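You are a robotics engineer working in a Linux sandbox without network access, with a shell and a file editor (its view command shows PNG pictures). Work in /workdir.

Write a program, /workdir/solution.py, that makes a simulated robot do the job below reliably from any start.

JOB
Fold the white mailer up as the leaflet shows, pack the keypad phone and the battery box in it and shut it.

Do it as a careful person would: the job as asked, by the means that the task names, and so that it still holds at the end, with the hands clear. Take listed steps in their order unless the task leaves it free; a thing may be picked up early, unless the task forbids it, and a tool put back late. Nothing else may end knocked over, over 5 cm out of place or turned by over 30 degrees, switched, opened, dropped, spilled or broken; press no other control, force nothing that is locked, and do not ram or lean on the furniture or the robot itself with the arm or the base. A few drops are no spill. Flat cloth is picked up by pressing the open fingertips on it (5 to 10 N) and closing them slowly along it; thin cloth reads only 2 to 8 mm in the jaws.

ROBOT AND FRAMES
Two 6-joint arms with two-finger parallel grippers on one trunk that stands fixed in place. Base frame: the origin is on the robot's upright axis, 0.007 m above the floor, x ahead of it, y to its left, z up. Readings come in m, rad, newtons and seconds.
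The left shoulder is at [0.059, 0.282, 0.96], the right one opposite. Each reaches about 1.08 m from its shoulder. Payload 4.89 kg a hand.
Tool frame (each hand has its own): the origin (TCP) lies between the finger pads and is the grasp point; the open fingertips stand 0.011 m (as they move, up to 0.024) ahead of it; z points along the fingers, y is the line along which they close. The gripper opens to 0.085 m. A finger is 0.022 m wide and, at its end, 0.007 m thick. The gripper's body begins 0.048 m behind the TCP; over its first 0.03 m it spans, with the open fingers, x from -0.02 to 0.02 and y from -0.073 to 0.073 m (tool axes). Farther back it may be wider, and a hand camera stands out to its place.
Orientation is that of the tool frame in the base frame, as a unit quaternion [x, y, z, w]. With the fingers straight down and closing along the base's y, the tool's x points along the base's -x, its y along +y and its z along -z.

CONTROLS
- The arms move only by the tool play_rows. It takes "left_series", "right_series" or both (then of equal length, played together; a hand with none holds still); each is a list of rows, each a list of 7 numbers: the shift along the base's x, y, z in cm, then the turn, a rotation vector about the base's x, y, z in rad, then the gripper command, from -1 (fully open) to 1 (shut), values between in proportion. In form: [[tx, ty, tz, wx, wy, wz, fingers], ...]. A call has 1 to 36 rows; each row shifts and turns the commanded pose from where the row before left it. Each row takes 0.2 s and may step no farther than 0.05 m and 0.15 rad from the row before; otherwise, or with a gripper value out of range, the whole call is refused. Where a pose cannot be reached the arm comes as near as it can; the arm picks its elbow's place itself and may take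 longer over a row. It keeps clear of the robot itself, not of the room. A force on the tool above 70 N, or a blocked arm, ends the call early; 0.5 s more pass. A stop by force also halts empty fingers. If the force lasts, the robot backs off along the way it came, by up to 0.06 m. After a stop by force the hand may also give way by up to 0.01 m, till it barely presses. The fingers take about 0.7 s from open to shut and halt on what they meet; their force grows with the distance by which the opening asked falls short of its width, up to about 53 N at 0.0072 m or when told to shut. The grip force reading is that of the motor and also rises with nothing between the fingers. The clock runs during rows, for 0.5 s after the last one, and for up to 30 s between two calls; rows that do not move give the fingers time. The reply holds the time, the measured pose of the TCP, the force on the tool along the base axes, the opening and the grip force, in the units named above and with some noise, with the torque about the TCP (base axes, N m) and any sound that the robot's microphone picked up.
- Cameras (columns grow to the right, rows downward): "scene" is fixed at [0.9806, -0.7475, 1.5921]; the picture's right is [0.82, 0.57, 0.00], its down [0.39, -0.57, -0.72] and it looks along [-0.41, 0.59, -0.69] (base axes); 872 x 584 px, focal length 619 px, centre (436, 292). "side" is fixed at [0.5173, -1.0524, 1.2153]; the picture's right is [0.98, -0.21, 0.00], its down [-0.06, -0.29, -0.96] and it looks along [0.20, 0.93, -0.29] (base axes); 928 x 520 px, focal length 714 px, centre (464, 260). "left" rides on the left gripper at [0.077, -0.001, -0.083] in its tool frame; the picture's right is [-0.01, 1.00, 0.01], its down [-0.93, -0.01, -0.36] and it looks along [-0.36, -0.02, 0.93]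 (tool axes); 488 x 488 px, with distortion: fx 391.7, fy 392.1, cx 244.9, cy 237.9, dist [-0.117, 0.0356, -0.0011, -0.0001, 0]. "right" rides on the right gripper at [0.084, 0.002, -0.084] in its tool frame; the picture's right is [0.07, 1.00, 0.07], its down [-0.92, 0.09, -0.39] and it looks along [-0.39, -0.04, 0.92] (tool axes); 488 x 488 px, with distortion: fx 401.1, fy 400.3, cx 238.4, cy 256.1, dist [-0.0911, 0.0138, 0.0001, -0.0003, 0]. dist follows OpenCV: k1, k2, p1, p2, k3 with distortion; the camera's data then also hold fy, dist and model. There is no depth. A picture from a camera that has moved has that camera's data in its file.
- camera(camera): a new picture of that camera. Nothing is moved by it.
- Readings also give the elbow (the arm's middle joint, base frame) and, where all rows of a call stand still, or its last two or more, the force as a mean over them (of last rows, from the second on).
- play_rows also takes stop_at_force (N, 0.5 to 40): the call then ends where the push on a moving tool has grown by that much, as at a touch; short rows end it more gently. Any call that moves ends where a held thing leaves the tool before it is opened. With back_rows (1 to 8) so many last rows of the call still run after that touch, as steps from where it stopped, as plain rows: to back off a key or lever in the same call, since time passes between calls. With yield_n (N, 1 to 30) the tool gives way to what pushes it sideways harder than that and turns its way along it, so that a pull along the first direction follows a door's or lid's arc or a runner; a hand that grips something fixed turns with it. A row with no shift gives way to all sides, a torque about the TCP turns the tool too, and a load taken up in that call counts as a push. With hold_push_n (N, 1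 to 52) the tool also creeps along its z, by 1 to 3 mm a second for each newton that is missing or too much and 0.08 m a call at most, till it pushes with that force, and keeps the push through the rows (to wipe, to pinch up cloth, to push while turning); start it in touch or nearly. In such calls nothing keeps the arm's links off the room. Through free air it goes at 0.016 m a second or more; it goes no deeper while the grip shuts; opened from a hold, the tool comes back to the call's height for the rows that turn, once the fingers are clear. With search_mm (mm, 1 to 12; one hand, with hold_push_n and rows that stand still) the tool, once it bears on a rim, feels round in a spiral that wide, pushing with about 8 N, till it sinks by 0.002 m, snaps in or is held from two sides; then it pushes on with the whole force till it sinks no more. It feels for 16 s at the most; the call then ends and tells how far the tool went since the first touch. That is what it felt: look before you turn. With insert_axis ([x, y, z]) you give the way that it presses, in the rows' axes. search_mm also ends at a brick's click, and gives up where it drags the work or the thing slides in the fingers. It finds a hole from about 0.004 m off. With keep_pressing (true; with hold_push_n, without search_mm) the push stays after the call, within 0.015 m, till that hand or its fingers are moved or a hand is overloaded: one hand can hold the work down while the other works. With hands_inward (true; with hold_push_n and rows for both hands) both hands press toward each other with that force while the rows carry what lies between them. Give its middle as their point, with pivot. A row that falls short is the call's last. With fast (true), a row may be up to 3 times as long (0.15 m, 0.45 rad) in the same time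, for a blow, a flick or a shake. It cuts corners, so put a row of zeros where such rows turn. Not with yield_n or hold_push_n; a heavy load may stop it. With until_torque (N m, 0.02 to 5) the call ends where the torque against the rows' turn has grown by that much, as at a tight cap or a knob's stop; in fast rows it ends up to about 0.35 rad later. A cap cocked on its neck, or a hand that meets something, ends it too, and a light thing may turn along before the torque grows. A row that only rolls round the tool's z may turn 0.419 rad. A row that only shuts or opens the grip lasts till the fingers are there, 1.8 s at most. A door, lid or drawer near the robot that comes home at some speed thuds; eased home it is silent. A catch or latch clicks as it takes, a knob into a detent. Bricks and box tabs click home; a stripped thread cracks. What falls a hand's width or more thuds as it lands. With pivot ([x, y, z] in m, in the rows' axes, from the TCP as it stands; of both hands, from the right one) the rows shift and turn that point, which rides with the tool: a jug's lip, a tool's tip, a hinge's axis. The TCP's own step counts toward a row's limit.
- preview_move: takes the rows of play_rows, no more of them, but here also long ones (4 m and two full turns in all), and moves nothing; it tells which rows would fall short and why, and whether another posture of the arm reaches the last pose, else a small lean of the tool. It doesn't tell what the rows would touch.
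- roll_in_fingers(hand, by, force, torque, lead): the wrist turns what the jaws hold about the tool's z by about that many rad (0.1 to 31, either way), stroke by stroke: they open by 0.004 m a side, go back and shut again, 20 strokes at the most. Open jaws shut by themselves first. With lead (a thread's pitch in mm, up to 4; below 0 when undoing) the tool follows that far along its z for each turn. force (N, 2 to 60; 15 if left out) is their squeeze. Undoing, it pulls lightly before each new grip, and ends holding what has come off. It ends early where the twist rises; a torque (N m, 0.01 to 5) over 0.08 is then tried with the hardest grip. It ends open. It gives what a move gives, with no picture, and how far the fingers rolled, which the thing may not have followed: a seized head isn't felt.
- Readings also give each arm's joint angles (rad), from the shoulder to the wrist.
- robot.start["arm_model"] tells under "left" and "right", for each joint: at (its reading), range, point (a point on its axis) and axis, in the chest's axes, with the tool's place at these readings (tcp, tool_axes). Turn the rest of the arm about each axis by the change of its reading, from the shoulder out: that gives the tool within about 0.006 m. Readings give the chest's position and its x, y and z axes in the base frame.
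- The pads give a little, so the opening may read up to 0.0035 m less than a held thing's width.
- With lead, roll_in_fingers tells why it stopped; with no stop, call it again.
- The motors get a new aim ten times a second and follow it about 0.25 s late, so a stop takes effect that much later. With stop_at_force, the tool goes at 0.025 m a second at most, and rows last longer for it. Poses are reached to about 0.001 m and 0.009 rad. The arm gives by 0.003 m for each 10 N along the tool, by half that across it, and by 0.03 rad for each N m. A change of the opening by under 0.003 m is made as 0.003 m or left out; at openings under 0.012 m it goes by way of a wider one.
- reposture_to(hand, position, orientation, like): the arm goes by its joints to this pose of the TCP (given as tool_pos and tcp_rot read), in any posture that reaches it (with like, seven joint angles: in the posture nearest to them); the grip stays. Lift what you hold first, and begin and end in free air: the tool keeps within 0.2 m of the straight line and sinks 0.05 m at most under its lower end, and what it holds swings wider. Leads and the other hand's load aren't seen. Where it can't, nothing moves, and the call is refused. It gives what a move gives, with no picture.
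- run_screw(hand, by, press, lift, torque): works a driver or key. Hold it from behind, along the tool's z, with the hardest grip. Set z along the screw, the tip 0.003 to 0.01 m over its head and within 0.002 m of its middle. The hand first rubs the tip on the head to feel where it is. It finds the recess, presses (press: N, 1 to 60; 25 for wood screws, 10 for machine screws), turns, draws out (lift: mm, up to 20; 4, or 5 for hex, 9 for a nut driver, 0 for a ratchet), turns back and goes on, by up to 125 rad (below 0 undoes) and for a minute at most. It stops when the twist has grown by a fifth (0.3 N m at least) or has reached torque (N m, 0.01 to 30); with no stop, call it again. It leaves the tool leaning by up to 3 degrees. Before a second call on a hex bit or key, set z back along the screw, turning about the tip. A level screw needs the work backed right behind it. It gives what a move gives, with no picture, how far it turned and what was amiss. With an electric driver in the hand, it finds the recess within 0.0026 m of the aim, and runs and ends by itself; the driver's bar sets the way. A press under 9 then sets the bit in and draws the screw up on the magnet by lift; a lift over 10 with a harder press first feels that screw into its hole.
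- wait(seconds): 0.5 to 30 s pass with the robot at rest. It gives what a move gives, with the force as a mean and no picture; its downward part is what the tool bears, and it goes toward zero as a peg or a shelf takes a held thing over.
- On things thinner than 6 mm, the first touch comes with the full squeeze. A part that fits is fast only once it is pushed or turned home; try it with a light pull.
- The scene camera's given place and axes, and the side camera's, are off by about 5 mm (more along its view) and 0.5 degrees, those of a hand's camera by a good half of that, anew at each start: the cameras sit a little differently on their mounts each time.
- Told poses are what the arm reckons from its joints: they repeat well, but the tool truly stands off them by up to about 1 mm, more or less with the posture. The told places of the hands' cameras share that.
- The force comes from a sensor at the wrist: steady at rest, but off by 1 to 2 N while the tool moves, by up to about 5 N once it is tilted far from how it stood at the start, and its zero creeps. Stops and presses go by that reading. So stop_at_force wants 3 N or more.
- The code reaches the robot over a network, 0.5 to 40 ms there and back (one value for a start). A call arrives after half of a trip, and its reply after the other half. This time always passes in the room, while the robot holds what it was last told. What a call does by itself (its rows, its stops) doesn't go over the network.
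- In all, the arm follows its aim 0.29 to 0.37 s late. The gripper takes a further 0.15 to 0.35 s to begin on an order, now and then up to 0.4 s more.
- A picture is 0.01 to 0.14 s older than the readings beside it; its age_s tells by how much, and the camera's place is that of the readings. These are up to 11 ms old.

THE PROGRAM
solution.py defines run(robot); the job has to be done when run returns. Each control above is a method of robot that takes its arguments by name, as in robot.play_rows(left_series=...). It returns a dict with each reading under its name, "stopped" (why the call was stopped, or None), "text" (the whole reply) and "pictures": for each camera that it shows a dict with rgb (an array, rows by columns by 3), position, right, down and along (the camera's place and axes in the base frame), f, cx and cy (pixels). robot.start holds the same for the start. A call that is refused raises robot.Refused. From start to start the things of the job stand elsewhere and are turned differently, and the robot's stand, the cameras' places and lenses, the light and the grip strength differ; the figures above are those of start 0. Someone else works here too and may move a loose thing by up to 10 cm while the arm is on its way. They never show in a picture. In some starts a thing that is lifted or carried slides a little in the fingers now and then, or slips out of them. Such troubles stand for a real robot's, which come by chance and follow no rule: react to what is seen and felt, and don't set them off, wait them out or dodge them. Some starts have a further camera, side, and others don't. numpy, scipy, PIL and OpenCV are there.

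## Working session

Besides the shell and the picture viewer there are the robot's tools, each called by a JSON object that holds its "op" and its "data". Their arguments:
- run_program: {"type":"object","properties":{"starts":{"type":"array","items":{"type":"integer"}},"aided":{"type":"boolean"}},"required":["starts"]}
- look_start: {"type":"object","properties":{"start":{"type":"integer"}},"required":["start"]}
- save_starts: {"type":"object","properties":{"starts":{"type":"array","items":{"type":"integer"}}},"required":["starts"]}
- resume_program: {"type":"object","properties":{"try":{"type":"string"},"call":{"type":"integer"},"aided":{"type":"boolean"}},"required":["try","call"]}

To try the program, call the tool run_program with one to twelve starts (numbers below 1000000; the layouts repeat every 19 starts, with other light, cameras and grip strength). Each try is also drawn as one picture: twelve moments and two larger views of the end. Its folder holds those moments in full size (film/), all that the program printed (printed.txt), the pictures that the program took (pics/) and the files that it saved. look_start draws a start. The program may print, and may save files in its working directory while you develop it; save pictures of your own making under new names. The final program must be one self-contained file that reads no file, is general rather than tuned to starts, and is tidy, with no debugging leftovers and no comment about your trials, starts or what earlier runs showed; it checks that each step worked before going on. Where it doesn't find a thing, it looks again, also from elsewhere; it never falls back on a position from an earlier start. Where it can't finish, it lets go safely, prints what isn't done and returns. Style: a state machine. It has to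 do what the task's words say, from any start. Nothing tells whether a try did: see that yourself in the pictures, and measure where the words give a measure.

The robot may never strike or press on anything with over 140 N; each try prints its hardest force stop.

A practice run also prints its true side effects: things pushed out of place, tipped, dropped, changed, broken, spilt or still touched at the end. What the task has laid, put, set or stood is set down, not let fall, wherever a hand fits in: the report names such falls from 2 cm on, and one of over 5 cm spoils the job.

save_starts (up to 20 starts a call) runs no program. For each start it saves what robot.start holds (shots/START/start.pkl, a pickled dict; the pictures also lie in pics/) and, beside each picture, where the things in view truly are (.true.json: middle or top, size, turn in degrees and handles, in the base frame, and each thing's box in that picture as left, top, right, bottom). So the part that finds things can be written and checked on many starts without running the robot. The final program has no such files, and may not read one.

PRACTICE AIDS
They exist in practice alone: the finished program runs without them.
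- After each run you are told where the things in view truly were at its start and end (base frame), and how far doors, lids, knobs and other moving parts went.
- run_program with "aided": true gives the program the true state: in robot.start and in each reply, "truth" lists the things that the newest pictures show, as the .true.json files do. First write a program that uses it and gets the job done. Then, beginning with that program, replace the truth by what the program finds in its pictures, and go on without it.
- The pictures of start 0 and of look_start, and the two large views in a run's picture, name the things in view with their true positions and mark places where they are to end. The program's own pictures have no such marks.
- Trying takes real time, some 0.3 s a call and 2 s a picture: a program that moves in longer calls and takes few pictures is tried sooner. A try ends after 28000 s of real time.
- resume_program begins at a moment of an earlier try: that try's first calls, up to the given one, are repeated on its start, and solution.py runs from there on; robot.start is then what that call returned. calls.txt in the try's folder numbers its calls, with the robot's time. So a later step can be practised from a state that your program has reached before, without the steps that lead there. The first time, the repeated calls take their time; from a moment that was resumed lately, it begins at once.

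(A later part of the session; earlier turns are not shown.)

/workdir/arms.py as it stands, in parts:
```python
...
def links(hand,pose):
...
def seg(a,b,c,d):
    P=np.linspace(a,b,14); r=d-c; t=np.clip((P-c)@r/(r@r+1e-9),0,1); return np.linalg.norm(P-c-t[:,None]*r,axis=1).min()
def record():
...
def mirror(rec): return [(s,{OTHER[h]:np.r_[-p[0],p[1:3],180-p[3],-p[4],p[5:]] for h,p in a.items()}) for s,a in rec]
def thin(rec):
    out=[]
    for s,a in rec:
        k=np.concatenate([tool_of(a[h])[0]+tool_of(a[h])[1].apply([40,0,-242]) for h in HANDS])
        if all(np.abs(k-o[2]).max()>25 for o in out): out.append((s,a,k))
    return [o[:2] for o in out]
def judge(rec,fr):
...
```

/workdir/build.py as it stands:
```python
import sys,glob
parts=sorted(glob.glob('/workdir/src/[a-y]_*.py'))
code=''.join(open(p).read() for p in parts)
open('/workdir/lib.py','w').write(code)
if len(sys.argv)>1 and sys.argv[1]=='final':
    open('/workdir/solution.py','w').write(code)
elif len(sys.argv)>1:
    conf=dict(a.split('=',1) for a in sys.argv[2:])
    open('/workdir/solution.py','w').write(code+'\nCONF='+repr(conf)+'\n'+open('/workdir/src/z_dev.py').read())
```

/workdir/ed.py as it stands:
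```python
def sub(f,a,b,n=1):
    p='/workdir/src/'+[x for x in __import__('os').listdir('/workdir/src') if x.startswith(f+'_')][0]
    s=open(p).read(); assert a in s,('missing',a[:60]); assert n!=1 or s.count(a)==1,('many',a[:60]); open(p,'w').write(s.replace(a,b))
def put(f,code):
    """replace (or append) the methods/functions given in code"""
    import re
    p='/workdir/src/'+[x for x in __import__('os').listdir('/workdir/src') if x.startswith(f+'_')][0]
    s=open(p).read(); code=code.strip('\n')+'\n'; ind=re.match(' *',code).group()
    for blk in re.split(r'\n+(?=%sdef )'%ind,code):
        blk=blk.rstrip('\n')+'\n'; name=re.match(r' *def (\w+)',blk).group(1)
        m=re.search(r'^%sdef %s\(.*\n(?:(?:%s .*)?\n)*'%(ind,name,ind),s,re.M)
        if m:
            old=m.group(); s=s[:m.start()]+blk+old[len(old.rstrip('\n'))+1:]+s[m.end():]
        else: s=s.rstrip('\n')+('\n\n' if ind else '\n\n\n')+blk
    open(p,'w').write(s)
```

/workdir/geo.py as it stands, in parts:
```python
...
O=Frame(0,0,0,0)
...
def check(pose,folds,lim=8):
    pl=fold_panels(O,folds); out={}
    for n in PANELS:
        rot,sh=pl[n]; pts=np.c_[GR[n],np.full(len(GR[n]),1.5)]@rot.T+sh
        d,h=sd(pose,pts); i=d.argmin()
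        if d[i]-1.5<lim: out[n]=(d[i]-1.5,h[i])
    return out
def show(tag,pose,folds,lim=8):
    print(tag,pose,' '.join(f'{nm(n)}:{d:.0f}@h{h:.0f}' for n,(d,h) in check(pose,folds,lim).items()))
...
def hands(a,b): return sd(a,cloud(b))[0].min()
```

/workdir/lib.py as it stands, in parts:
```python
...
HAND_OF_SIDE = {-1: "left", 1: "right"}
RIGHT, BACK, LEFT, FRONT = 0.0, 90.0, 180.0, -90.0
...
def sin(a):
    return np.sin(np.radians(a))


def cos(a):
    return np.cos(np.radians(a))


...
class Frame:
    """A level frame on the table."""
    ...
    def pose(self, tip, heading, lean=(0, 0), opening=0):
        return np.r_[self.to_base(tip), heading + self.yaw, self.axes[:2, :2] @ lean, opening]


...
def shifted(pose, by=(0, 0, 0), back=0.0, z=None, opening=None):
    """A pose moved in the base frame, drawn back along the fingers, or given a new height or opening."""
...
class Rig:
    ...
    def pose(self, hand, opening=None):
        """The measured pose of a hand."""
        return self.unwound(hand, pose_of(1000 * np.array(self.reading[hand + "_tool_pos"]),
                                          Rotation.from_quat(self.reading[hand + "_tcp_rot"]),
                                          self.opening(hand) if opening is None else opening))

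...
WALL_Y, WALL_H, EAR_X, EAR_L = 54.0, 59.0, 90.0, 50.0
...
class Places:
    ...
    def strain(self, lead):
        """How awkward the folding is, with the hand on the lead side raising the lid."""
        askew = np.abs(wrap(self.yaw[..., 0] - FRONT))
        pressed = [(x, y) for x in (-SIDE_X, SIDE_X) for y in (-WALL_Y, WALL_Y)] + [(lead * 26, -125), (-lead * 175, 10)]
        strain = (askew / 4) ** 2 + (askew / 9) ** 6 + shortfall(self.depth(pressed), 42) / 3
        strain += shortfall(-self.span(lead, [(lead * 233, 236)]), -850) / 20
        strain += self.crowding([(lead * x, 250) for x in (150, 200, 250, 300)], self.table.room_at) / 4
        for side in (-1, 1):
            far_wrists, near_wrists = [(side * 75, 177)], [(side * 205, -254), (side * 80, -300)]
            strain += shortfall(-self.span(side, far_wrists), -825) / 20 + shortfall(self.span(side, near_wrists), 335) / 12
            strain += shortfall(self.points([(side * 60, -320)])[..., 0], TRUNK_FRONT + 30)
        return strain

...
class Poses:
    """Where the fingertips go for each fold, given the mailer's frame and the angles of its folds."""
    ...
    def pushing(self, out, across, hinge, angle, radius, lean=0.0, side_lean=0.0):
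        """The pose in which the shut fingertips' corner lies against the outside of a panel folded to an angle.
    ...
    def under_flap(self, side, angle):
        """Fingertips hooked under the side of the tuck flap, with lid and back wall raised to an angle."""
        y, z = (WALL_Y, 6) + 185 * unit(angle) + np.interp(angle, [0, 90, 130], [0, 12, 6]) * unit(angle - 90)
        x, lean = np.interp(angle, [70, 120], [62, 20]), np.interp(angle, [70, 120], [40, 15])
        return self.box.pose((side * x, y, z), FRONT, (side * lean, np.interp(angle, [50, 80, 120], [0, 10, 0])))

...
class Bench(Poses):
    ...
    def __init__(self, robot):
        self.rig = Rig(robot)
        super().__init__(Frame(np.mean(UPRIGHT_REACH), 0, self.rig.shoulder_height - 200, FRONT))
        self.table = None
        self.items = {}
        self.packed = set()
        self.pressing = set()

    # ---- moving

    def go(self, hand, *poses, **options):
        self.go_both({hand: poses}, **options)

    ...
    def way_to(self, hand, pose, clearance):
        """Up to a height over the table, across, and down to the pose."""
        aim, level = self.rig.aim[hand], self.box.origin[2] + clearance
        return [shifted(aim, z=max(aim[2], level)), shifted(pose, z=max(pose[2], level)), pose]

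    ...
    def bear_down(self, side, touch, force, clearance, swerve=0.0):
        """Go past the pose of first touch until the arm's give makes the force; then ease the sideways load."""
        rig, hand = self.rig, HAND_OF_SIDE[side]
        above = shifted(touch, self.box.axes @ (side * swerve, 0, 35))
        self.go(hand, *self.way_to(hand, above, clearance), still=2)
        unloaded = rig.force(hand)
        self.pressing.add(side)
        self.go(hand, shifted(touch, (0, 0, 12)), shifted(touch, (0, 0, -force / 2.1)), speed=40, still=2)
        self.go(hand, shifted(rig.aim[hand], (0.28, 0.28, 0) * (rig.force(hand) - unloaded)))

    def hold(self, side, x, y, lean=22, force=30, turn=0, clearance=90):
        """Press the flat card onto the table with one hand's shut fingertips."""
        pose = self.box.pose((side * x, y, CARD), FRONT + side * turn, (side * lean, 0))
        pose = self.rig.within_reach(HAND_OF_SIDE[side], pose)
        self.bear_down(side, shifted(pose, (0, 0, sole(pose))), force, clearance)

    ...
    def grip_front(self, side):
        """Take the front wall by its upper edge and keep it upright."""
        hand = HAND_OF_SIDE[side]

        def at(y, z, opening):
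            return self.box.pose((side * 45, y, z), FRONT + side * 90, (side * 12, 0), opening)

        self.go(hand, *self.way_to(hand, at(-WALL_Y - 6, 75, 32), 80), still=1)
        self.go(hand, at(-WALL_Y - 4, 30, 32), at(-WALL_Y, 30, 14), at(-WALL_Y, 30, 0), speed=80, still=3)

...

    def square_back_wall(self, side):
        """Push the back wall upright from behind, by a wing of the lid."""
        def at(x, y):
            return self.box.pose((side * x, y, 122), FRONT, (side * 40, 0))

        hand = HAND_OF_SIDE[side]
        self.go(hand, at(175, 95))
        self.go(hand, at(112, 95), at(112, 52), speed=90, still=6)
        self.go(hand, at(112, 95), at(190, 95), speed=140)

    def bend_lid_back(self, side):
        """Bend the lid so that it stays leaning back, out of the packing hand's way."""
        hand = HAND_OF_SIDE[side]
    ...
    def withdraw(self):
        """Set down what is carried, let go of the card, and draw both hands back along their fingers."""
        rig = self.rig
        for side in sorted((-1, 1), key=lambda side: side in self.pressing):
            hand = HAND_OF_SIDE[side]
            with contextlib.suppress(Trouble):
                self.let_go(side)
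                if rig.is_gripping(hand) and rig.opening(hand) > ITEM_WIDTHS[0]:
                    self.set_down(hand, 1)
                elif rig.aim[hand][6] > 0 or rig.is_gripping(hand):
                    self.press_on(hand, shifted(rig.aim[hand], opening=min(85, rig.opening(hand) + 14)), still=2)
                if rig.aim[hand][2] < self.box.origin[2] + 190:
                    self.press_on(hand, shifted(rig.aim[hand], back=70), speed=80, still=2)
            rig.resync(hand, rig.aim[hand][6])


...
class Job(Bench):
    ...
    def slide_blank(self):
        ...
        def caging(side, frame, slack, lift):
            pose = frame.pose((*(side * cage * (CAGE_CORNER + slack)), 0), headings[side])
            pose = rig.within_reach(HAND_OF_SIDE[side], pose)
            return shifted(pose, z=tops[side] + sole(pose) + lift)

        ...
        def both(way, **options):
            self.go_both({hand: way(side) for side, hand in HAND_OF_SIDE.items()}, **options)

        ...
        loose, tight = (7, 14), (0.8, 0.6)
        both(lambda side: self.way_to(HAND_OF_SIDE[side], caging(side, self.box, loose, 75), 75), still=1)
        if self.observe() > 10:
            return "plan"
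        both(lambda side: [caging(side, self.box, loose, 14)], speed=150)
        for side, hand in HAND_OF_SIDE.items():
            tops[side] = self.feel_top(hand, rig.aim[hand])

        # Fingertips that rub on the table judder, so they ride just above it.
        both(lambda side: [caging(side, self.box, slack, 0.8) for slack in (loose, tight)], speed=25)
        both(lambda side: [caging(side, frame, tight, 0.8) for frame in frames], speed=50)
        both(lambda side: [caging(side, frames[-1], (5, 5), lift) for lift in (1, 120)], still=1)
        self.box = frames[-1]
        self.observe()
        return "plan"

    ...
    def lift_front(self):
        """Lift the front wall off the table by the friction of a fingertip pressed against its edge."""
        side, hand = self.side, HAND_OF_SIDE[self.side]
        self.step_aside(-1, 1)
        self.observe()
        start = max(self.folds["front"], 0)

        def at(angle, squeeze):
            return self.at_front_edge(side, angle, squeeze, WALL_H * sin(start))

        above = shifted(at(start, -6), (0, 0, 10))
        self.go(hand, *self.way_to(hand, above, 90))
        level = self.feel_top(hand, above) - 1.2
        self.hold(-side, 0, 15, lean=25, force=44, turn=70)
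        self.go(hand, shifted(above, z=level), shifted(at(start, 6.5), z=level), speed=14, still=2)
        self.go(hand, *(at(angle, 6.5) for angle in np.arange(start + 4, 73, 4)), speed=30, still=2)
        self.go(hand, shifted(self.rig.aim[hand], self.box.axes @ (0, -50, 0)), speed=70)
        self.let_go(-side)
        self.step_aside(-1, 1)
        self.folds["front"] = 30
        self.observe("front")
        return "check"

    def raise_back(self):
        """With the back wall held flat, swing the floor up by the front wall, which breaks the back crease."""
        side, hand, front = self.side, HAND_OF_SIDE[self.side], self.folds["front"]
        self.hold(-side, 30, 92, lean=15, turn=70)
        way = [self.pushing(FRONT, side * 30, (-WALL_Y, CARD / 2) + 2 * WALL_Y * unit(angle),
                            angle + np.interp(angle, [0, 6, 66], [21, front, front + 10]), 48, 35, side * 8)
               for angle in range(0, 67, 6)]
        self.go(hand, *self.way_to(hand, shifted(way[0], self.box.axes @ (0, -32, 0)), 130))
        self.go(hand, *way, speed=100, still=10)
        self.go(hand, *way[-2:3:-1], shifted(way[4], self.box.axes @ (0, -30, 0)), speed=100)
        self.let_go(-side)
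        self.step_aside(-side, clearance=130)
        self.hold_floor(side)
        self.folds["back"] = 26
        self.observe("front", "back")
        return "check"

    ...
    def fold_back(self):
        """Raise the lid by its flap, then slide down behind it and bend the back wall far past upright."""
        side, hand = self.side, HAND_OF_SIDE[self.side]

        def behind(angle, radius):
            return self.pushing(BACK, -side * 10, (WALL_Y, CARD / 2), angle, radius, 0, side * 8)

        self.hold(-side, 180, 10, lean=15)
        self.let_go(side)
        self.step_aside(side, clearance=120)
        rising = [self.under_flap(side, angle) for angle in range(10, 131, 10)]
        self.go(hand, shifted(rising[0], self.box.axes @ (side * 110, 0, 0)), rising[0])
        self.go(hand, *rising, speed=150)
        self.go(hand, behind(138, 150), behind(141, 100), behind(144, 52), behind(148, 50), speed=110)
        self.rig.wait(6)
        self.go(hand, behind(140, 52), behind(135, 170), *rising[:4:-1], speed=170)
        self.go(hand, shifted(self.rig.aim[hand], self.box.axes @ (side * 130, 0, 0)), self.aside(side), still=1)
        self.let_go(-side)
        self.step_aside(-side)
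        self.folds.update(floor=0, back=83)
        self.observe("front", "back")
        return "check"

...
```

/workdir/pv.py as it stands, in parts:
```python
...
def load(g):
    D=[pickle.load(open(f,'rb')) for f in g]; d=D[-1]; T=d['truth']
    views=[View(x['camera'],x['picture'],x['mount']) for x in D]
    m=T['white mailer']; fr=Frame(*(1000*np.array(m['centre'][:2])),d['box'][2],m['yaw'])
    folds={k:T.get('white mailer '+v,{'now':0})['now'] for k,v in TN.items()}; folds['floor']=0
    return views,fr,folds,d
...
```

View /workdir/v/o.png

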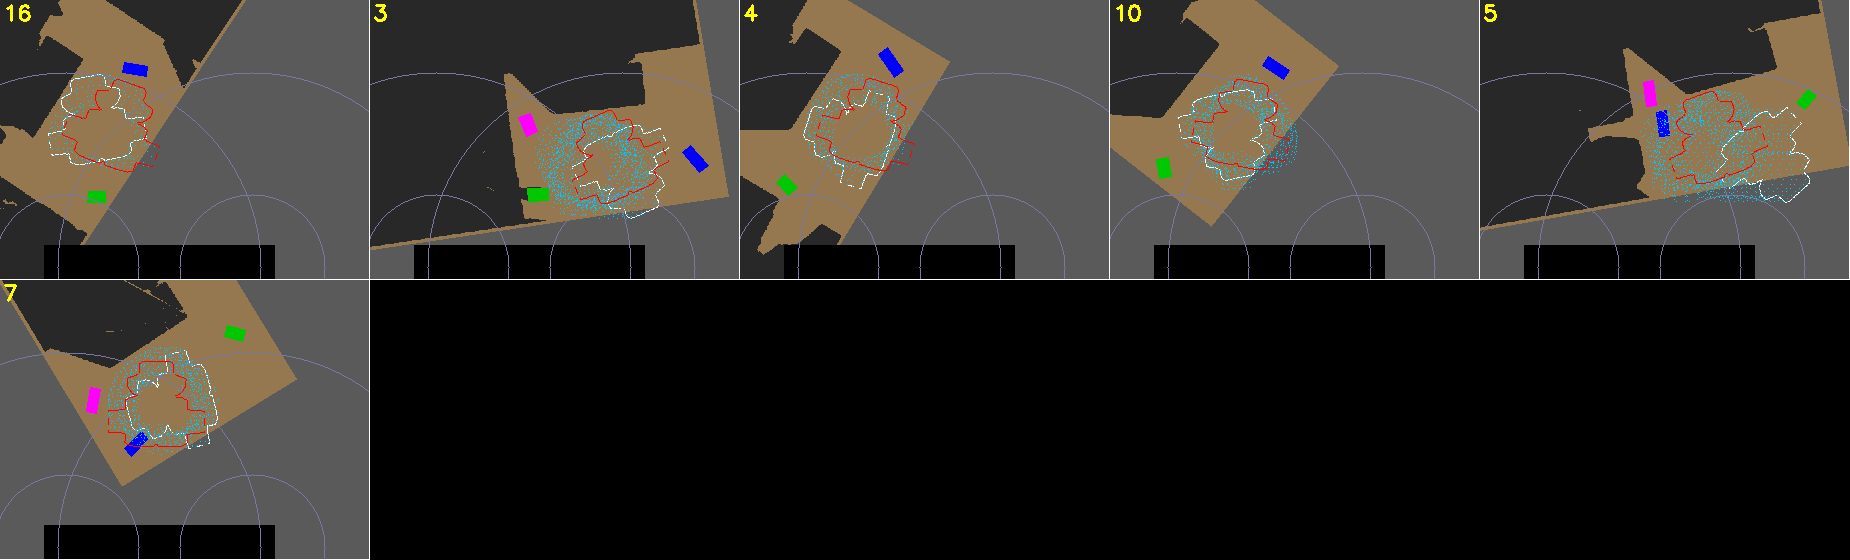

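```bash
cd /workdir && cat > /tmp/e.py <<'E'
from ed import *
sub('h',"""        # Fingertips that rub on the table judder, so they ride just above it.
        both(lambda side: [caging(side, self.box, slack, 0.8) for slack in (loose, tight)], speed=25)
        both(lambda side: [caging(side, frame, tight, 0.8) for frame in frames], speed=50)
""","""        # The fingertips brush the table so as not to ride over the card, and go slowly so as not to judder.
        both(lambda side: [caging(side, self.box, slack, -0.3) for slack in (loose, tight)], speed=25)
        both(lambda side: [caging(side, frame, tight, -0.3) for frame in frames], speed=32)
""")
sub('h',"self.hold(-side, 180, 10, lean=15)","self.hold(-side, 135, -12, lean=25, force=34, turn=90)")
sub('e',"(-lead * 175, 10)]","(-lead * 135, -12)]")
sub('f',"x, lean = np.interp(angle, [70, 120], [62, 20]), np.interp(angle, [70, 120], [40, 15])","x, lean = np.interp(angle, [10, 70, 120], [58, 42, 20]), np.interp(angle, [60, 120], [46, 15])")
put('g','''
    def square_back_wall(self, side):
        """Push the back wall upright from behind, by a wing of the lid."""
        def at(x, y):
            return self.box.pose((side * x, y, 122), FRONT, (side * 40, 0))

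        hand = HAND_OF_SIDE[side]
        behind = WALL_Y + 32 + 145 * cos(min(self.folds["back"], 80)) - 80 * sin(min(self.folds["lid"], 0))
        self.go(hand, at(180, behind))
        self.go(hand, at(108, behind), at(108, 54), speed=90, still=6)
        self.go(hand, at(108, behind), at(190, behind), speed=140)
''')
E
python3 /tmp/e.py; python3 build.py; cat > t_arms.py <<'E'
from arms import *
def gapof(a):
    Ls={h:links(h,p) for h,p in a.items()}
    return min((seg(x[1],x[2],y[1],y[2])-x[3]-y[3],f'{x[0]}/{y[0]}') for x in Ls['left'] for y in Ls['right'])
if __name__=='__main__':
    import lib,glob
    class U(pickle.Unpickler):
        def persistent_load(s,n): return getattr(lib,n)
    for n in (88,92): print(gapof(U(open(glob.glob(f'runs/051_start16/s{n:03d}*')[0],'rb')).load()['rig'].aim))
    rec=record()
    for fr,m in (((625,207,-109),0),((645,155,-103),0),((505,-91,-70),1),((603,-157,-77),1)):
        print(fr)
        for st in dict.fromkeys(s for s,_ in rec):
            r=thin([x for x in rec if x[0]==st]); J=judge(mirror(r) if m else r,Frame(*fr[:2],740,fr[2]))
            if J[0][0]>0 or J[1][0]<45 or J[2][0]<20: print('   ',' | '.join(f'{a:.0f} {b}' for a,b in J[:3]))
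E
python3 t_arms.py
```

```text
(np.float64(23.936114480368275), 'upper/tool')
(np.float64(43.348318339055936), 'elbow/tool')
(625, 207, -109)
    0 lift_frontr+ | 12 lift_front:w2/tool | 237 lift_frontrw2
    0 raise_backr+ | -6 raise_back:upper/tool | 237 raise_backrw2
    0 roll_sider+ | 43 roll_side:w2/tool | 145 roll_sidelw2
    3 tuck_flapr+ | 52 tuck_flap:w2/tool | 248 tuck_flaprw2
(645, 155, -103)
    0 lift_frontr+ | 32 lift_front:w2/tool | 231 lift_frontrw2
    0 raise_backr+ | 41 raise_back:upper/tool | 231 raise_backrw2
    2 tuck_flapr+ | 73 tuck_flap:w2/tool | 248 tuck_flaprw2
(505, -91, -70)
    0 lift_frontr+ | 35 lift_front:tool/w2 | 128 lift_frontlw2
    0 raise_backr+ | 33 raise_back:tool/upper | 128 raise_backlw2
    15 fold_frontr- | 145 fold_front:w2/tool | 52 fold_frontrw2
    6 roll_sider- | 58 roll_side:w2/cam | 56 roll_siderw2
(603, -157, -77)
    0 lift_frontr+ | 32 lift_front:tool/w2 | 213 lift_frontlw2
    0 raise_backr+ | 36 raise_back:tool/upper | 213 raise_backlw2
```

```bash
cd /workdir && cat > /tmp/e.py <<'E'
from ed import *
sub('h',"self.hold(-side, 0, 15, lean=25, force=44, turn=70)","self.hold(-side, 0, 20, lean=30, force=44, turn=70)")
sub('h',"self.pushing(FRONT, side * 30, (-WALL_Y","self.pushing(FRONT, side * 40, (-WALL_Y")
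sub('h',"[21, front, front + 10]), 48, 35, side * 8)","[22, front, front + 10]), 48, 35, side * 22)")
sub('h',"shifted(way[0], self.box.axes @ (0, -32, 0)), 130))","shifted(way[0], self.box.axes @ (0, -32, 0)), 70))")
E
python3 /tmp/e.py; python3 build.py; python3 t_arms.py | tail -n +3; cat geo.py
```

```text
(625, 207, -109)
    0 lift_frontr+ | 30 lift_front:w2/tool | 237 lift_frontrw2
    0 roll_sider+ | 43 roll_side:w2/tool | 145 roll_sidelw2
    3 tuck_flapr+ | 52 tuck_flap:w2/tool | 248 tuck_flaprw2
(645, 155, -103)
    2 tuck_flapr+ | 73 tuck_flap:w2/tool | 248 tuck_flaprw2
(505, -91, -70)
    15 fold_frontr- | 145 fold_front:w2/tool | 52 fold_frontrw2
    6 roll_sider- | 58 roll_side:w2/cam | 56 roll_siderw2
(603, -157, -77)
"""offline clearance checker: gripper vs panels (mailer frame)"""
from lib import *
np.set_printoptions(suppress=True,precision=1,linewidth=200)
O=Frame(0,0,0,0)
def profile(w):
    P={0:[(0,5),(5.9,6.5),(6,12),(36,12),(45,28),(88,61),(105,42),(118,38)],40:[(0,25),(5.9,26.5),(6,32),(36,32),(46,51),(97,67),(112,42),(118,38)],85:[(0,47.5),(5.9,49),(6,54.5),(36,54.5),(47,74),(103,68),(112,42),(118,38)]}
    a,b=(0,40) if w<40 else (40,85); t=(w-a)/(b-a)
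    out=(1-t)*np.array(P[a])+t*np.array(P[b])
    return np.vstack([out,[(118,-1),(np.interp(w,[0,85],[73,61]),-1),(np.interp(w,[0,85],[73,61]),12),(37,w/2),(0,w/2)]])
def sdpoly(p,V):
    a=V; e=np.roll(V,-1,0)-V; d=p[:,None]-a
    t=np.clip((d*e).sum(-1)/((e*e).sum(-1)+1e-9),0,1); dist=np.linalg.norm(d-t[...,None]*e,axis=-1).min(1)
    c=((a[:,1]>p[:,None,1])!=((a+e)[:,1]>p[:,None,1]))&(d[...,0]<e[:,0]*d[...,1]/(e[:,1]+1e-12))
    return np.where(c.sum(1)%2,-dist,dist)
def comb(*q):
    q=np.stack(q); return np.linalg.norm(np.maximum(q,0),axis=0)+np.minimum(q.max(0),0)
def sd(pose,pts):
    l=(pts-pose[:3])@tool_of(pose)[1].as_matrix(); x,y,h=l[:,0],np.abs(l[:,1]),-l[:,2]
    k=24-tip_ahead(pose[6]); H=h+k
    f=comb(sdpoly(np.c_[h,y],profile(pose[6])),np.abs(x)-np.interp(h,[36,38,59,61],[11,14,14,19.5]))
    body=comb(np.hypot(x,y)-38,118-H); box=comb(-57-x,x,y-22,105-H,H-148); cam=comb(x-100,-x,y-22,105-H,H-145)
    return np.min([f,body,box,cam],0),h
GR={n:(lambda g:g[p.covers(g)])(np.vstack([np.mgrid[-220:221:2,-114:272:2].reshape(2,-1).T.astype(float),p.points])) for n,p in PANELS.items()}
def nm(n): return n if isinstance(n,str) else n[0]+'-+'[n[1]>0]
def check(pose,folds,lim=8):
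    pl=fold_panels(O,folds); out={}
    for n in PANELS:
        rot,sh=pl[n]; pts=np.c_[GR[n],np.full(len(GR[n]),1.5)]@rot.T+sh
        d,h=sd(pose,pts); i=d.argmin()
        if d[i]-1.5<lim: out[n]=(d[i]-1.5,h[i])
    return out
def show(tag,pose,folds,lim=8):
    print(tag,pose,' '.join(f'{nm(n)}:{d:.0f}@h{h:.0f}' for n,(d,h) in check(pose,folds,lim).items()))
CL=np.mgrid[-60:102:5,-76:77:5,0:260:5].reshape(3,-1).T.astype(float)
def cloud(pose):
    pts=pose[:3]+(CL*(1,1,-1))@tool_of(pose)[1].as_matrix().T; return pts[sd(pose,pts)[0]<0.5]
def hands(a,b): return sd(a,cloud(b))[0].min()
```

```bash
cd /workdir && cat > /tmp/e.py <<'E'
from ed import *
sub('g',"""        for side in sorted((-1, 1), key=lambda side: side in self.pressing):
""","""        for side in sorted((-1, 1), key=lambda side: side == self.steadying):
""")
sub('g',"""        self.pressing = set()
""","""        self.pressing = set()
        self.steadying = None
""")
sub('g',"""        self.pressing.add(side)
""","""        self.pressing.add(side)
        self.steadying = side
""")
sub('g',"""        self.go(hand, *self.way_to(hand, at(-WALL_Y - 6, 75, 32), 80), still=1)
""","""        self.steadying = side
        self.go(hand, *self.way_to(hand, at(-WALL_Y - 6, 75, 32), 80), still=1)
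""")
sub('g','''"""Set down what is carried, let go of the card, and draw both hands back along their fingers."""''','''"""Set down what is carried, let go of the card and draw back, last with the hand that steadies the mailer."""''')
E
python3 /tmp/e.py; python3 build.py dev trust=1; python3 - <<'E'
from geo import *
P=Poses(O)
for a in range(10,131,20):
    p=P.under_flap(1,a)
    b=next(b for b in range(150,0,-1) if min([v[0] for v in check(p,{'back':b,'front':84}).values()]+[9])<=0)
    show(f'a{a} B{b}',p,{'back':b,'front':84})
h=O.pose((-135,-12,6),FRONT-90,(-25,0))
for b in (26,90,110,125,135,146): show(f'hold B{b}',h,{'back':b,'front':84},25)
print([round(hands(h,P.under_flap(1,a))) for a in (110,130)],round(hands(h,P.pushing(BACK,-10,(WALL_Y,1.5),148,50,0,8))))
E
```

```text
a10 B55 [ 58.  236.4  36.8 -90.   46.    0.    0. ] wing+:-1@h106
a30 B46 [ 52.7 216.2  95.  -90.   46.    0.    0. ] flap:-2@h53
a50 B59 [ 47.3 178.  143.4 -90.   46.    0.    0. ] flap:-3@h42
a70 B73 [ 42.  126.  176.7 -90.   40.8   6.7   0. ] flap:-2@h38
a90 B90 [ 33.2  66.  191.  -90.   30.5   7.5   0. ] flap:-1@h-0
a110 B110 [ 24.4  -0.8 182.9 -90.   20.2   2.5   0. ] flap:-1@h-0
a130 B130 [ 20.  -60.3 151.6 -90.   15.    0.    0. ] flap:-1@h-0
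hold B26 [-135.  -12.    6. -180.  -25.    0.    0.] front ear-:19@h36 outer-:-1@h-0 top-:5@h3 inner-:10@h6
hold B90 [-135.  -12.    6. -180.  -25.    0.    0.] front ear-:19@h36 outer-:-1@h-0 top-:5@h3 inner-:10@h6 wing-:25@h89
hold B110 [-135.  -12.    6. -180.  -25.    0.    0.] front ear-:19@h36 back ear-:24@h34 outer-:-1@h-0 top-:5@h3 inner-:10@h6 wing-:-4@h110
hold B125 [-135.  -12.    6. -180.  -25.    0.    0.] front ear-:19@h36 back ear-:19@h29 outer-:-1@h-0 top-:5@h3 inner-:10@h6 wing-:5@h99
hold B135 [-135.  -12.    6. -180.  -25.    0.    0.] front ear-:19@h36 back ear-:19@h25 outer-:-1@h-0 top-:5@h3 inner-:10@h6 wing-:11@h61
hold B146 [-135.  -12.    6. -180.  -25.    0.    0.] front ear-:19@h36 back ear-:13@h17 outer-:-1@h-0 top-:5@h3 inner-:10@h6 wing-:10@h48
[159, 147] 71
```

```bash
cd /workdir && cat > /tmp/e.py <<'E'
from ed import *
sub('h',"self.hold(-side, 135, -12, lean=25, force=34, turn=90)","self.hold(-side, 137, -12, lean=32, force=34, turn=90)")
sub('f',"np.interp(angle, [10, 70, 120], [58, 42, 20]), np.interp(angle, [60, 120], [46, 15])","np.interp(angle, [30, 70, 120], [58, 46, 20]), np.interp(angle, [60, 120], [52, 15])")
sub('e',"[(lead * 233, 236)]","[(lead * 265, 236)]")
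E
python3 /tmp/e.py; python3 build.py dev trust=1; python3 - <<'E'
from geo import *
P=Poses(O)
for a in range(10,101,10):
    p=P.under_flap(1,a)
    b=next(b for b in range(max(a,22),150) if min([v[0] for v in check(p,{'back':b,'front':84}).values()]+[9])>=-0.5)
    show(f'a{a} B{b}',p,{'back':b,'front':84})
E
python3 t_arms.py | tail -n +3 | grep 'back\|^('
```

```text
a10 B30 [ 58.  236.4  36.8 -90.   52.    0.    0. ] flap:-0@h54
a20 B37 [ 58.  228.8  66.8 -90.   52.    0.    0. ] flap:0@h49
a30 B40 [ 58.  216.2  95.  -90.   52.    0.    0. ] flap:-0@h36
a40 B52 [ 55.  199.1 120.8 -90.   52.    0.    0. ] flap:1@h42
a50 B59 [ 52.  178.  143.4 -90.   52.    0.    0. ] flap:0@h39
a60 B66 [ 49.  153.4 162.2 -90.   52.    3.3   0. ] flap:3@h36
a70 B73 [ 46.  126.  176.7 -90.   45.8   6.7   0. ] flap:0@h31
a80 B81 [ 40.8  96.6 186.3 -90.   39.7  10.    0. ] flap:0@h6
a90 B91 [ 35.6  66.  191.  -90.   33.5   7.5   0. ] flap:3@h-1
a100 B101 [ 30.4  32.2 190.  -90.   27.3   5.    0. ] flap:2@h-1
(625, 207, -109)
(645, 155, -103)
(505, -91, -70)
(603, -157, -77)
```

```bash
cd /workdir && cat > /tmp/e.py <<'E'
from ed import *
sub('f',"np.interp(angle, [30, 70, 120], [58, 46, 20])","np.interp(angle, [10, 50, 120], [66, 55, 20])")
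sub('e',"[(lead * 265, 236)]","[(lead * 250, 236)]")
E
python3 /tmp/e.py; python3 build.py dev trust=1
```

```text
(no output)
```

{"op": "run_program", "data": {"starts": [3,4,16,1], "aided": true}}

```text
start 3: the program ran to its end; ended at 811 s after 391 calls; force stops 2, the hardest at 120 N; side effects: none; picture: runs/052_start3/film.png
truly, at the start (base frame, m): white mailer middle [0.553, -0.416, 0.745], turned 114.0 degrees; keypad phone middle [0.547, -0.746, 0.752], turned -49.0 degrees; white mailer inside top [0.55, -0.418, 0.747], turned 114.0 degrees; battery box middle [0.386, -0.04, 0.753], turned -178.0 degrees; white mailer right inner wall middle [0.478, -0.244, 0.745], turned to 0.0 degrees (shut 90.0, open 0.0); white mailer right front ear middle [0.583, -0.279, 0.745], turned to -0.0 degrees (shut 90.0, open 0.0); white mailer right wall top middle [0.491, -0.273, 0.745], turned to 0.0 degrees (shut 90.0, open 0.0); light switch rocker middle [0.945, -0.063, 1.196], turned to 7.0 degrees (shut -7.0, open 7.0); white mailer right outer wall middle [0.504, -0.303, 0.745], turned to -0.0 degrees (shut 90.0, open 0.0)
truly, at the end (base frame, m): white mailer right wall top middle [0.554, -0.174, 0.804], turned to 93.2 degrees (shut 90.0, open 0.0); white mailer left wall top middle [0.502, -0.001, 0.804], turned to 88.6 degrees (shut 90.0, open 0.0); white mailer right outer wall middle [0.555, -0.177, 0.775], turned to 89.5 degrees (shut 90.0, open 0.0); white mailer right lid wing middle [0.552, -0.164, 0.78], turned to 94.9 degrees (shut 90.0, open 0.0); white mailer left outer wall middle [0.502, 0.003, 0.775], turned to 89.5 degrees (shut 90.0, open 0.0); white mailer left lid wing middle [0.506, -0.009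, 0.78], turned to 93.2 degrees (shut 90.0, open 0.0); white mailer right inner wall middle [0.553, -0.17, 0.775], turned to 86.1 degrees (shut 90.0, open 0.0); white mailer left inner wall middle [0.504, -0.004, 0.775], turned to 90.7 degrees (shut 90.0, open 0.0); white mailer lid middle [0.529, -0.087, 0.802], turned to 91.5 degrees (shut 90.0, open 0.0); white mailer front wall middle [0.476, -0.103, 0.774], turned to 89.3 degrees (shut 90.0, open 0.0); white mailer tuck flap middle [0.479, -0.102, 0.773], turned to 88.1 degrees (shut 90.0, open 0.0); white mailer back wall middle [0.579, -0.072, 0.775], turned to 91.1 degrees (shut 90.0, open 0.0); leaflet middle [0.837, -0.446, 0.876], turned -63.0 degrees
truly, parts that move: white mailer right inner wall turns from 90 (shut) to 0 (open) degrees: 0 at the start, 0 to 107.5 on the way, 86.1 at the end; white mailer right front ear turns from 90 (shut) to 0 (open) degrees: -0 at the start, -23.6 to 161.9 on the way, 89.5 at the end; white mailer right wall top turns from 90 (shut) to 0 (open) degrees: 0 at the start, 0 to 99 on the way, 93.2 at the end; light switch rocker turns from -7 (shut) to 7 (open) degrees: 7 at the start, 7 to 7 on the way, 7 at the end; white mailer right outer wall turns from 90 (shut) to 0 (open) degrees: -0 at the start, -0.1 to 90.5 on the way, 89.5 at the end; white mailer right lid wing turns from 90 (shut) to 0 (open) degrees: 0 at the start, 0 to 165 on the way, 94.9 at the end; white mailer lid turns from 90 (shut) to 0 (open) degrees: -0 at the start, -43.5 to 91.5 on the way, 91.5 at the end; white mailer tuck flap turns from 90 (shut) to 0 (open) degrees: -0 at the start, -0 to 122.1 on the way, 88.1 at the end

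start 4: the program ran to its end; ended at 760 s after 365 calls; force stops 1, the hardest at 104 N; side effects: none; picture: runs/052_start4/film.png
truly, at the start (base frame, m): white mailer middle [0.637, 0.159, 0.737], turned -18.0 degrees; keypad phone middle [0.981, 0.038, 0.744], turned -55.0 degrees; white mailer inside top [0.639, 0.163, 0.739], turned -18.0 degrees; battery box middle [0.431, 0.506, 0.744], turned 133.0 degrees; light switch rocker middle [0.703, 0.748, 1.188], turned to 7.0 degrees (shut -7.0, open 7.0); white mailer front wall middle [0.612, 0.08, 0.737], turned to 0.0 degrees (shut 90.0, open 0.0); white mailer left front ear middle [0.504, 0.115, 0.737], turned to -0.0 degrees (shut 90.0, open 0.0); white mailer right front ear middle [0.721, 0.046, 0.737], turned to -0.0 degrees (shut 90.0, open 0.0); white mailer left lid wing middle [0.589, 0.349, 0.737], turned to 0.0 degrees (shut 90.0, open 0.0); white mailer tuck flap middle [0.711, 0.391, 0.737], turned to -0.0 degrees (shut 90.0, open 0.0); white mailer left outer wall middle [0.52, 0.196, 0.737], turned to -0.0 degrees (shut 90.0, open 0.0); white mailer lid middle [0.688, 0.317, 0.737], turned to -0.0 degrees (shut 90.0, open 0.0); white mailer right outer wall middle [0.755, 0.122, 0.737], turned to -0.0 degrees (shut 90.0, open 0.0); white mailer left wall top middle [0.489, 0.206, 0.737], turned to 0.0 degrees (shut 90.0, open 0.0); white mailer left back ear middle [0.554, 0.272, 0.737], turned to 0.0 degrees (shut 90.0, open 0.0); leaflet middle [0.915, 0.456, 0.868], turned -33.0 degrees
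truly, at the end (base frame, m): white mailer left wall top middle [0.646, 0.273, 0.796], turned to 92.2 degrees (shut 90.0, open 0.0); white mailer right wall top middle [0.634, 0.092, 0.796], turned to 89.4 degrees (shut 90.0, open 0.0); white mailer left outer wall middle [0.646, 0.276, 0.767], turned to 89.5 degrees (shut 90.0, open 0.0); white mailer right outer wall middle [0.634, 0.089, 0.767], turned to 89.5 degrees (shut 90.0, open 0.0); white mailer left lid wing middle [0.646, 0.263, 0.772], turned to 93.2 degrees (shut 90.0, open 0.0); white mailer right lid wing middle [0.636, 0.102, 0.772], turned to 94.0 degrees (shut 90.0, open 0.0); white mailer right inner wall middle [0.635, 0.096, 0.767], turned to 89.9 degrees (shut 90.0, open 0.0); white mailer left inner wall middle [0.645, 0.269, 0.767], turned to 87.1 degrees (shut 90.0, open 0.0); white mailer lid middle [0.64, 0.182, 0.794], turned to 91.5 degrees (shut 90.0, open 0.0); white mailer front wall middle [0.586, 0.186, 0.766], turned to 89.3 degrees (shut 90.0, open 0.0); white mailer tuck flap middle [0.589, 0.186, 0.765], turned to 88.1 degrees (shut 90.0, open 0.0); white mailer back wall middle [0.693, 0.179, 0.767], turned to 91.1 degrees (shut 90.0, open 0.0); light switch rocker middle [0.703, 0.748, 1.188], turned to 7.0 degrees (shut -7.0, open 7.0); leaflet middle [0.943, 0.506, 0.868], turned -31.0 degrees
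truly, parts that move: light switch rocker turns from -7 (shut) to 7 (open) degrees: 7 at the start, 7 to 7 on the way, 7 at the end; white mailer front wall turns from 90 (shut) to 0 (open) degrees: 0 at the start, 0 to 142.6 on the way, 89.3 at the end; white mailer left front ear turns from 90 (shut) to 0 (open) degrees: -0 at the start, -17.3 to 161.9 on the way, 89.8 at the end; white mailer right front ear turns from 90 (shut) to 0 (open) degrees: -0 at the start, -17.3 to 161.5 on the way, 89.5 at the end; white mailer left lid wing turns from 90 (shut) to 0 (open) degrees: 0 at the start, 0 to 161.4 on the way, 93.2 at the end; white mailer tuck flap turns from 90 (shut) to 0 (open) degrees: -0 at the start, -0 to 120.4 on the way, 88.1 at the end; white mailer left outer wall turns from 90 (shut) to 0 (open) degrees: -0 at the start, -0.1 to 90.5 on the way, 89.5 at the end; white mailer lid turns from 90 (shut) to 0 (open) degrees: -0 at the start, -43.1 to 91.5 on the way, 91.5 at the end

start 16: the program ran to its end; ended at 223 s after 124 calls; force stops 1, the hardest at 70 N; side effects: none; picture: runs/052_start16/film.png
truly, at the start (base frame, m): white mailer middle [0.648, 0.277, 0.751], turned -80.0 degrees; keypad phone middle [0.948, 0.108, 0.758], turned -10.0 degrees; white mailer inside top [0.652, 0.278, 0.753], turned -80.0 degrees; battery box middle [0.376, 0.281, 0.759], turned 179.0 degrees; white mailer left front ear middle [0.546, 0.374, 0.751], turned to -0.0 degrees (shut 90.0, open 0.0); white mailer left inner wall middle [0.614, 0.462, 0.751], turned to 0.0 degrees (shut 90.0, open 0.0); white mailer left wall top middle [0.619, 0.431, 0.751], turned to 0.0 degrees (shut 90.0, open 0.0); white mailer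 left outer wall middle [0.625, 0.398, 0.751], turned to -0.0 degrees (shut 90.0, open 0.0); white mailer front wall middle [0.566, 0.262, 0.751], turned to 0.0 degrees (shut 90.0, open 0.0); white mailer right front ear middle [0.587, 0.151, 0.751], turned to -0.0 degrees (shut 90.0, open 0.0); white mailer left back ear middle [0.708, 0.404, 0.751], turned to 0.0 degrees (shut 90.0, open 0.0); white mailer right inner wall middle [0.682, 0.092, 0.751], turned to 0.0 degrees (shut 90.0, open 0.0); white mailer right wall top middle [0.676, 0.124, 0.751], turned to 0.0 degrees (shut 90.0, open 0.0); white mailer right outer wall middle [0.67, 0.156, 0.751], turned to -0.0 degrees (shut 90.0, open 0.0); white mailer right back ear middle [0.749, 0.181, 0.751], turned to 0.0 degrees (shut 90.0, open 0.0); white mailer back wall middle [0.73, 0.293, 0.751], turned to -0.0 degrees (shut 90.0, open 0.0)
truly, at the end (base frame, m): white mailer middle [0.639, 0.203, 0.751], turned -115.0 degrees; keypad phone middle [0.948, 0.108, 0.758], turned -10.0 degrees; white mailer inside top [0.643, 0.201, 0.753], turned -115.0 degrees; battery box middle [0.376, 0.281, 0.759], turned 179.0 degrees; white mailer left front ear middle [0.628, 0.332, 0.778], turned to -1.1 degrees (shut 90.0, open 0.0); white mailer front wall middle [0.581, 0.229, 0.779], turned to 70.2 degrees (shut 90.0, open 0.0)
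truly, parts that move: white mailer left front ear turns from 90 (shut) to 0 (open) degrees: -0 at the start, -5.8 to -0 on the way, -1.1 at the end; white mailer left inner wall turns from 90 (shut) to 0 (open) degrees: 0 at the start, 0 to 0 on the way, -0 at the end; white mailer left wall top turns from 90 (shut) to 0 (open) degrees: 0 at the start, 0 to 0 on the way, 0 at the end; white mailer left outer wall turns from 90 (shut) to 0 (open) degrees: -0 at the start, -0 to 2.3 on the way, 0.1 at the end; white mailer front wall turns from 90 (shut) to 0 (open) degrees: 0 at the start, 0 to 136.6 on the way, 70.2 at the end; white mailer right front ear turns from 90 (shut) to 0 (open) degrees: -0 at the start, -5.8 to -0 on the way, -1.1 at the end; white mailer left back ear turns from 90 (shut) to 0 (open) degrees: 0 at the start, 0 to 0.1 on the way, 0.1 at the end; white mailer right inner wall turns from 90 (shut) to 0 (open) degrees: 0 at the start, 0 to 0 on the way, 0 at the end

start 1: the program ran to its end; ended at 720 s after 337 calls; force stops 0; side effects: none; picture: runs/052_start1/film.png
truly, at the start (base frame, m): white mailer middle [0.698, -0.191, 0.751], turned -1.0 degrees; keypad phone middle [0.451, 0.052, 0.758], turned -159.0 degrees; white mailer inside top [0.698, -0.187, 0.753], turned -1.0 degrees; battery box middle [0.806, -0.473, 0.758], turned 88.0 degrees; white mailer left lid wing middle [0.596, -0.023, 0.751], turned to 0.0 degrees (shut 90.0, open 0.0); white mailer tuck flap middle [0.701, 0.053, 0.751], turned to -0.0 degrees (shut 90.0, open 0.0); white mailer lid middle [0.7, -0.025, 0.751], turned to -0.0 degrees (shut 90.0, open 0.0); white mailer left back ear middle [0.585, -0.107, 0.751], turned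 to 0.0 degrees (shut 90.0, open 0.0); white mailer left front ear middle [0.583, -0.271, 0.751], turned to -0.0 degrees (shut 90.0, open 0.0); white mailer back wall middle [0.699, -0.107, 0.751], turned to -0.0 degrees (shut 90.0, open 0.0); white mailer front wall middle [0.697, -0.274, 0.751], turned to 0.0 degrees (shut 90.0, open 0.0); white mailer right lid wing middle [0.803, -0.026, 0.751], turned to 0.0 degrees (shut 90.0, open 0.0); white mailer left wall top middle [0.542, -0.189, 0.751], turned to 0.0 degrees (shut 90.0, open 0.0); white mailer left outer wall middle [0.575, -0.189, 0.751], turned to -0.0 degrees (shut 90.0, open 0.0); white mailer left inner wall middle [0.509, -0.188, 0.751], turned to 0.0 degrees (shut 90.0, open 0.0); white mailer right back ear middle [0.812, -0.11, 0.751], turned to 0.0 degrees (shut 90.0, open 0.0)
truly, at the end (base frame, m): white mailer left wall top middle [0.636, -0.002, 0.81], turned to 90.6 degrees (shut 90.0, open 0.0); white mailer right wall top middle [0.647, -0.182, 0.81], turned to 88.9 degrees (shut 90.0, open 0.0); white mailer left outer wall middle [0.635, 0.001, 0.781], turned to 89.5 degrees (shut 90.0, open 0.0); white mailer right outer wall middle [0.648, -0.185, 0.781], turned to 89.5 degrees (shut 90.0, open 0.0); white mailer left lid wing middle [0.637, -0.011, 0.786], turned to 93.7 degrees (shut 90.0, open 0.0); white mailer right lid wing middle [0.648, -0.172, 0.786], turned to 93.8 degrees (shut 90.0, open 0.0); white mailer left inner wall middle [0.636, -0.006, 0.781], turned to 88.7 degrees (shut 90.0, open 0.0); white mailer right inner wall middle [0.647, -0.178, 0.781], turned to 90.4 degrees (shut 90.0, open 0.0); white mailer lid middle [0.642, -0.092, 0.808], turned to 91.5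 degrees (shut 90.0, open 0.0); white mailer front wall middle [0.587, -0.095, 0.78], turned to 89.3 degrees (shut 90.0, open 0.0); white mailer tuck flap middle [0.59, -0.095, 0.779], turned to 88.1 degrees (shut 90.0, open 0.0); white mailer back wall middle [0.695, -0.088, 0.781], turned to 91.1 degrees (shut 90.0, open 0.0)
truly, parts that move: white mailer left lid wing turns from 90 (shut) to 0 (open) degrees: 0 at the start, 0 to 162.1 on the way, 93.7 at the end; white mailer tuck flap turns from 90 (shut) to 0 (open) degrees: -0 at the start, -0.6 to 132.1 on the way, 88.1 at the end; white mailer lid turns from 90 (shut) to 0 (open) degrees: -0 at the start, -43.7 to 91.5 on the way, 91.5 at the end; white mailer left back ear turns from 90 (shut) to 0 (open) degrees: 0 at the start, -19.3 to 160.3 on the way, 89.5 at the end; white mailer left front ear turns from 90 (shut) to 0 (open) degrees: -0 at the start, -19.1 to 162.5 on the way, 89.5 at the end; white mailer back wall turns from 90 (shut) to 0 (open) degrees: -0 at the start, -0 to 144.8 on the way, 91.1 at the end; white mailer front wall turns from 90 (shut) to 0 (open) degrees: 0 at the start, 0 to 143.3 on the way, 89.3 at the end; white mailer right lid wing turns from 90 (shut) to 0 (open) degrees: 0 at the start, 0 to 162.2 on the way, 93.8 at the end
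```

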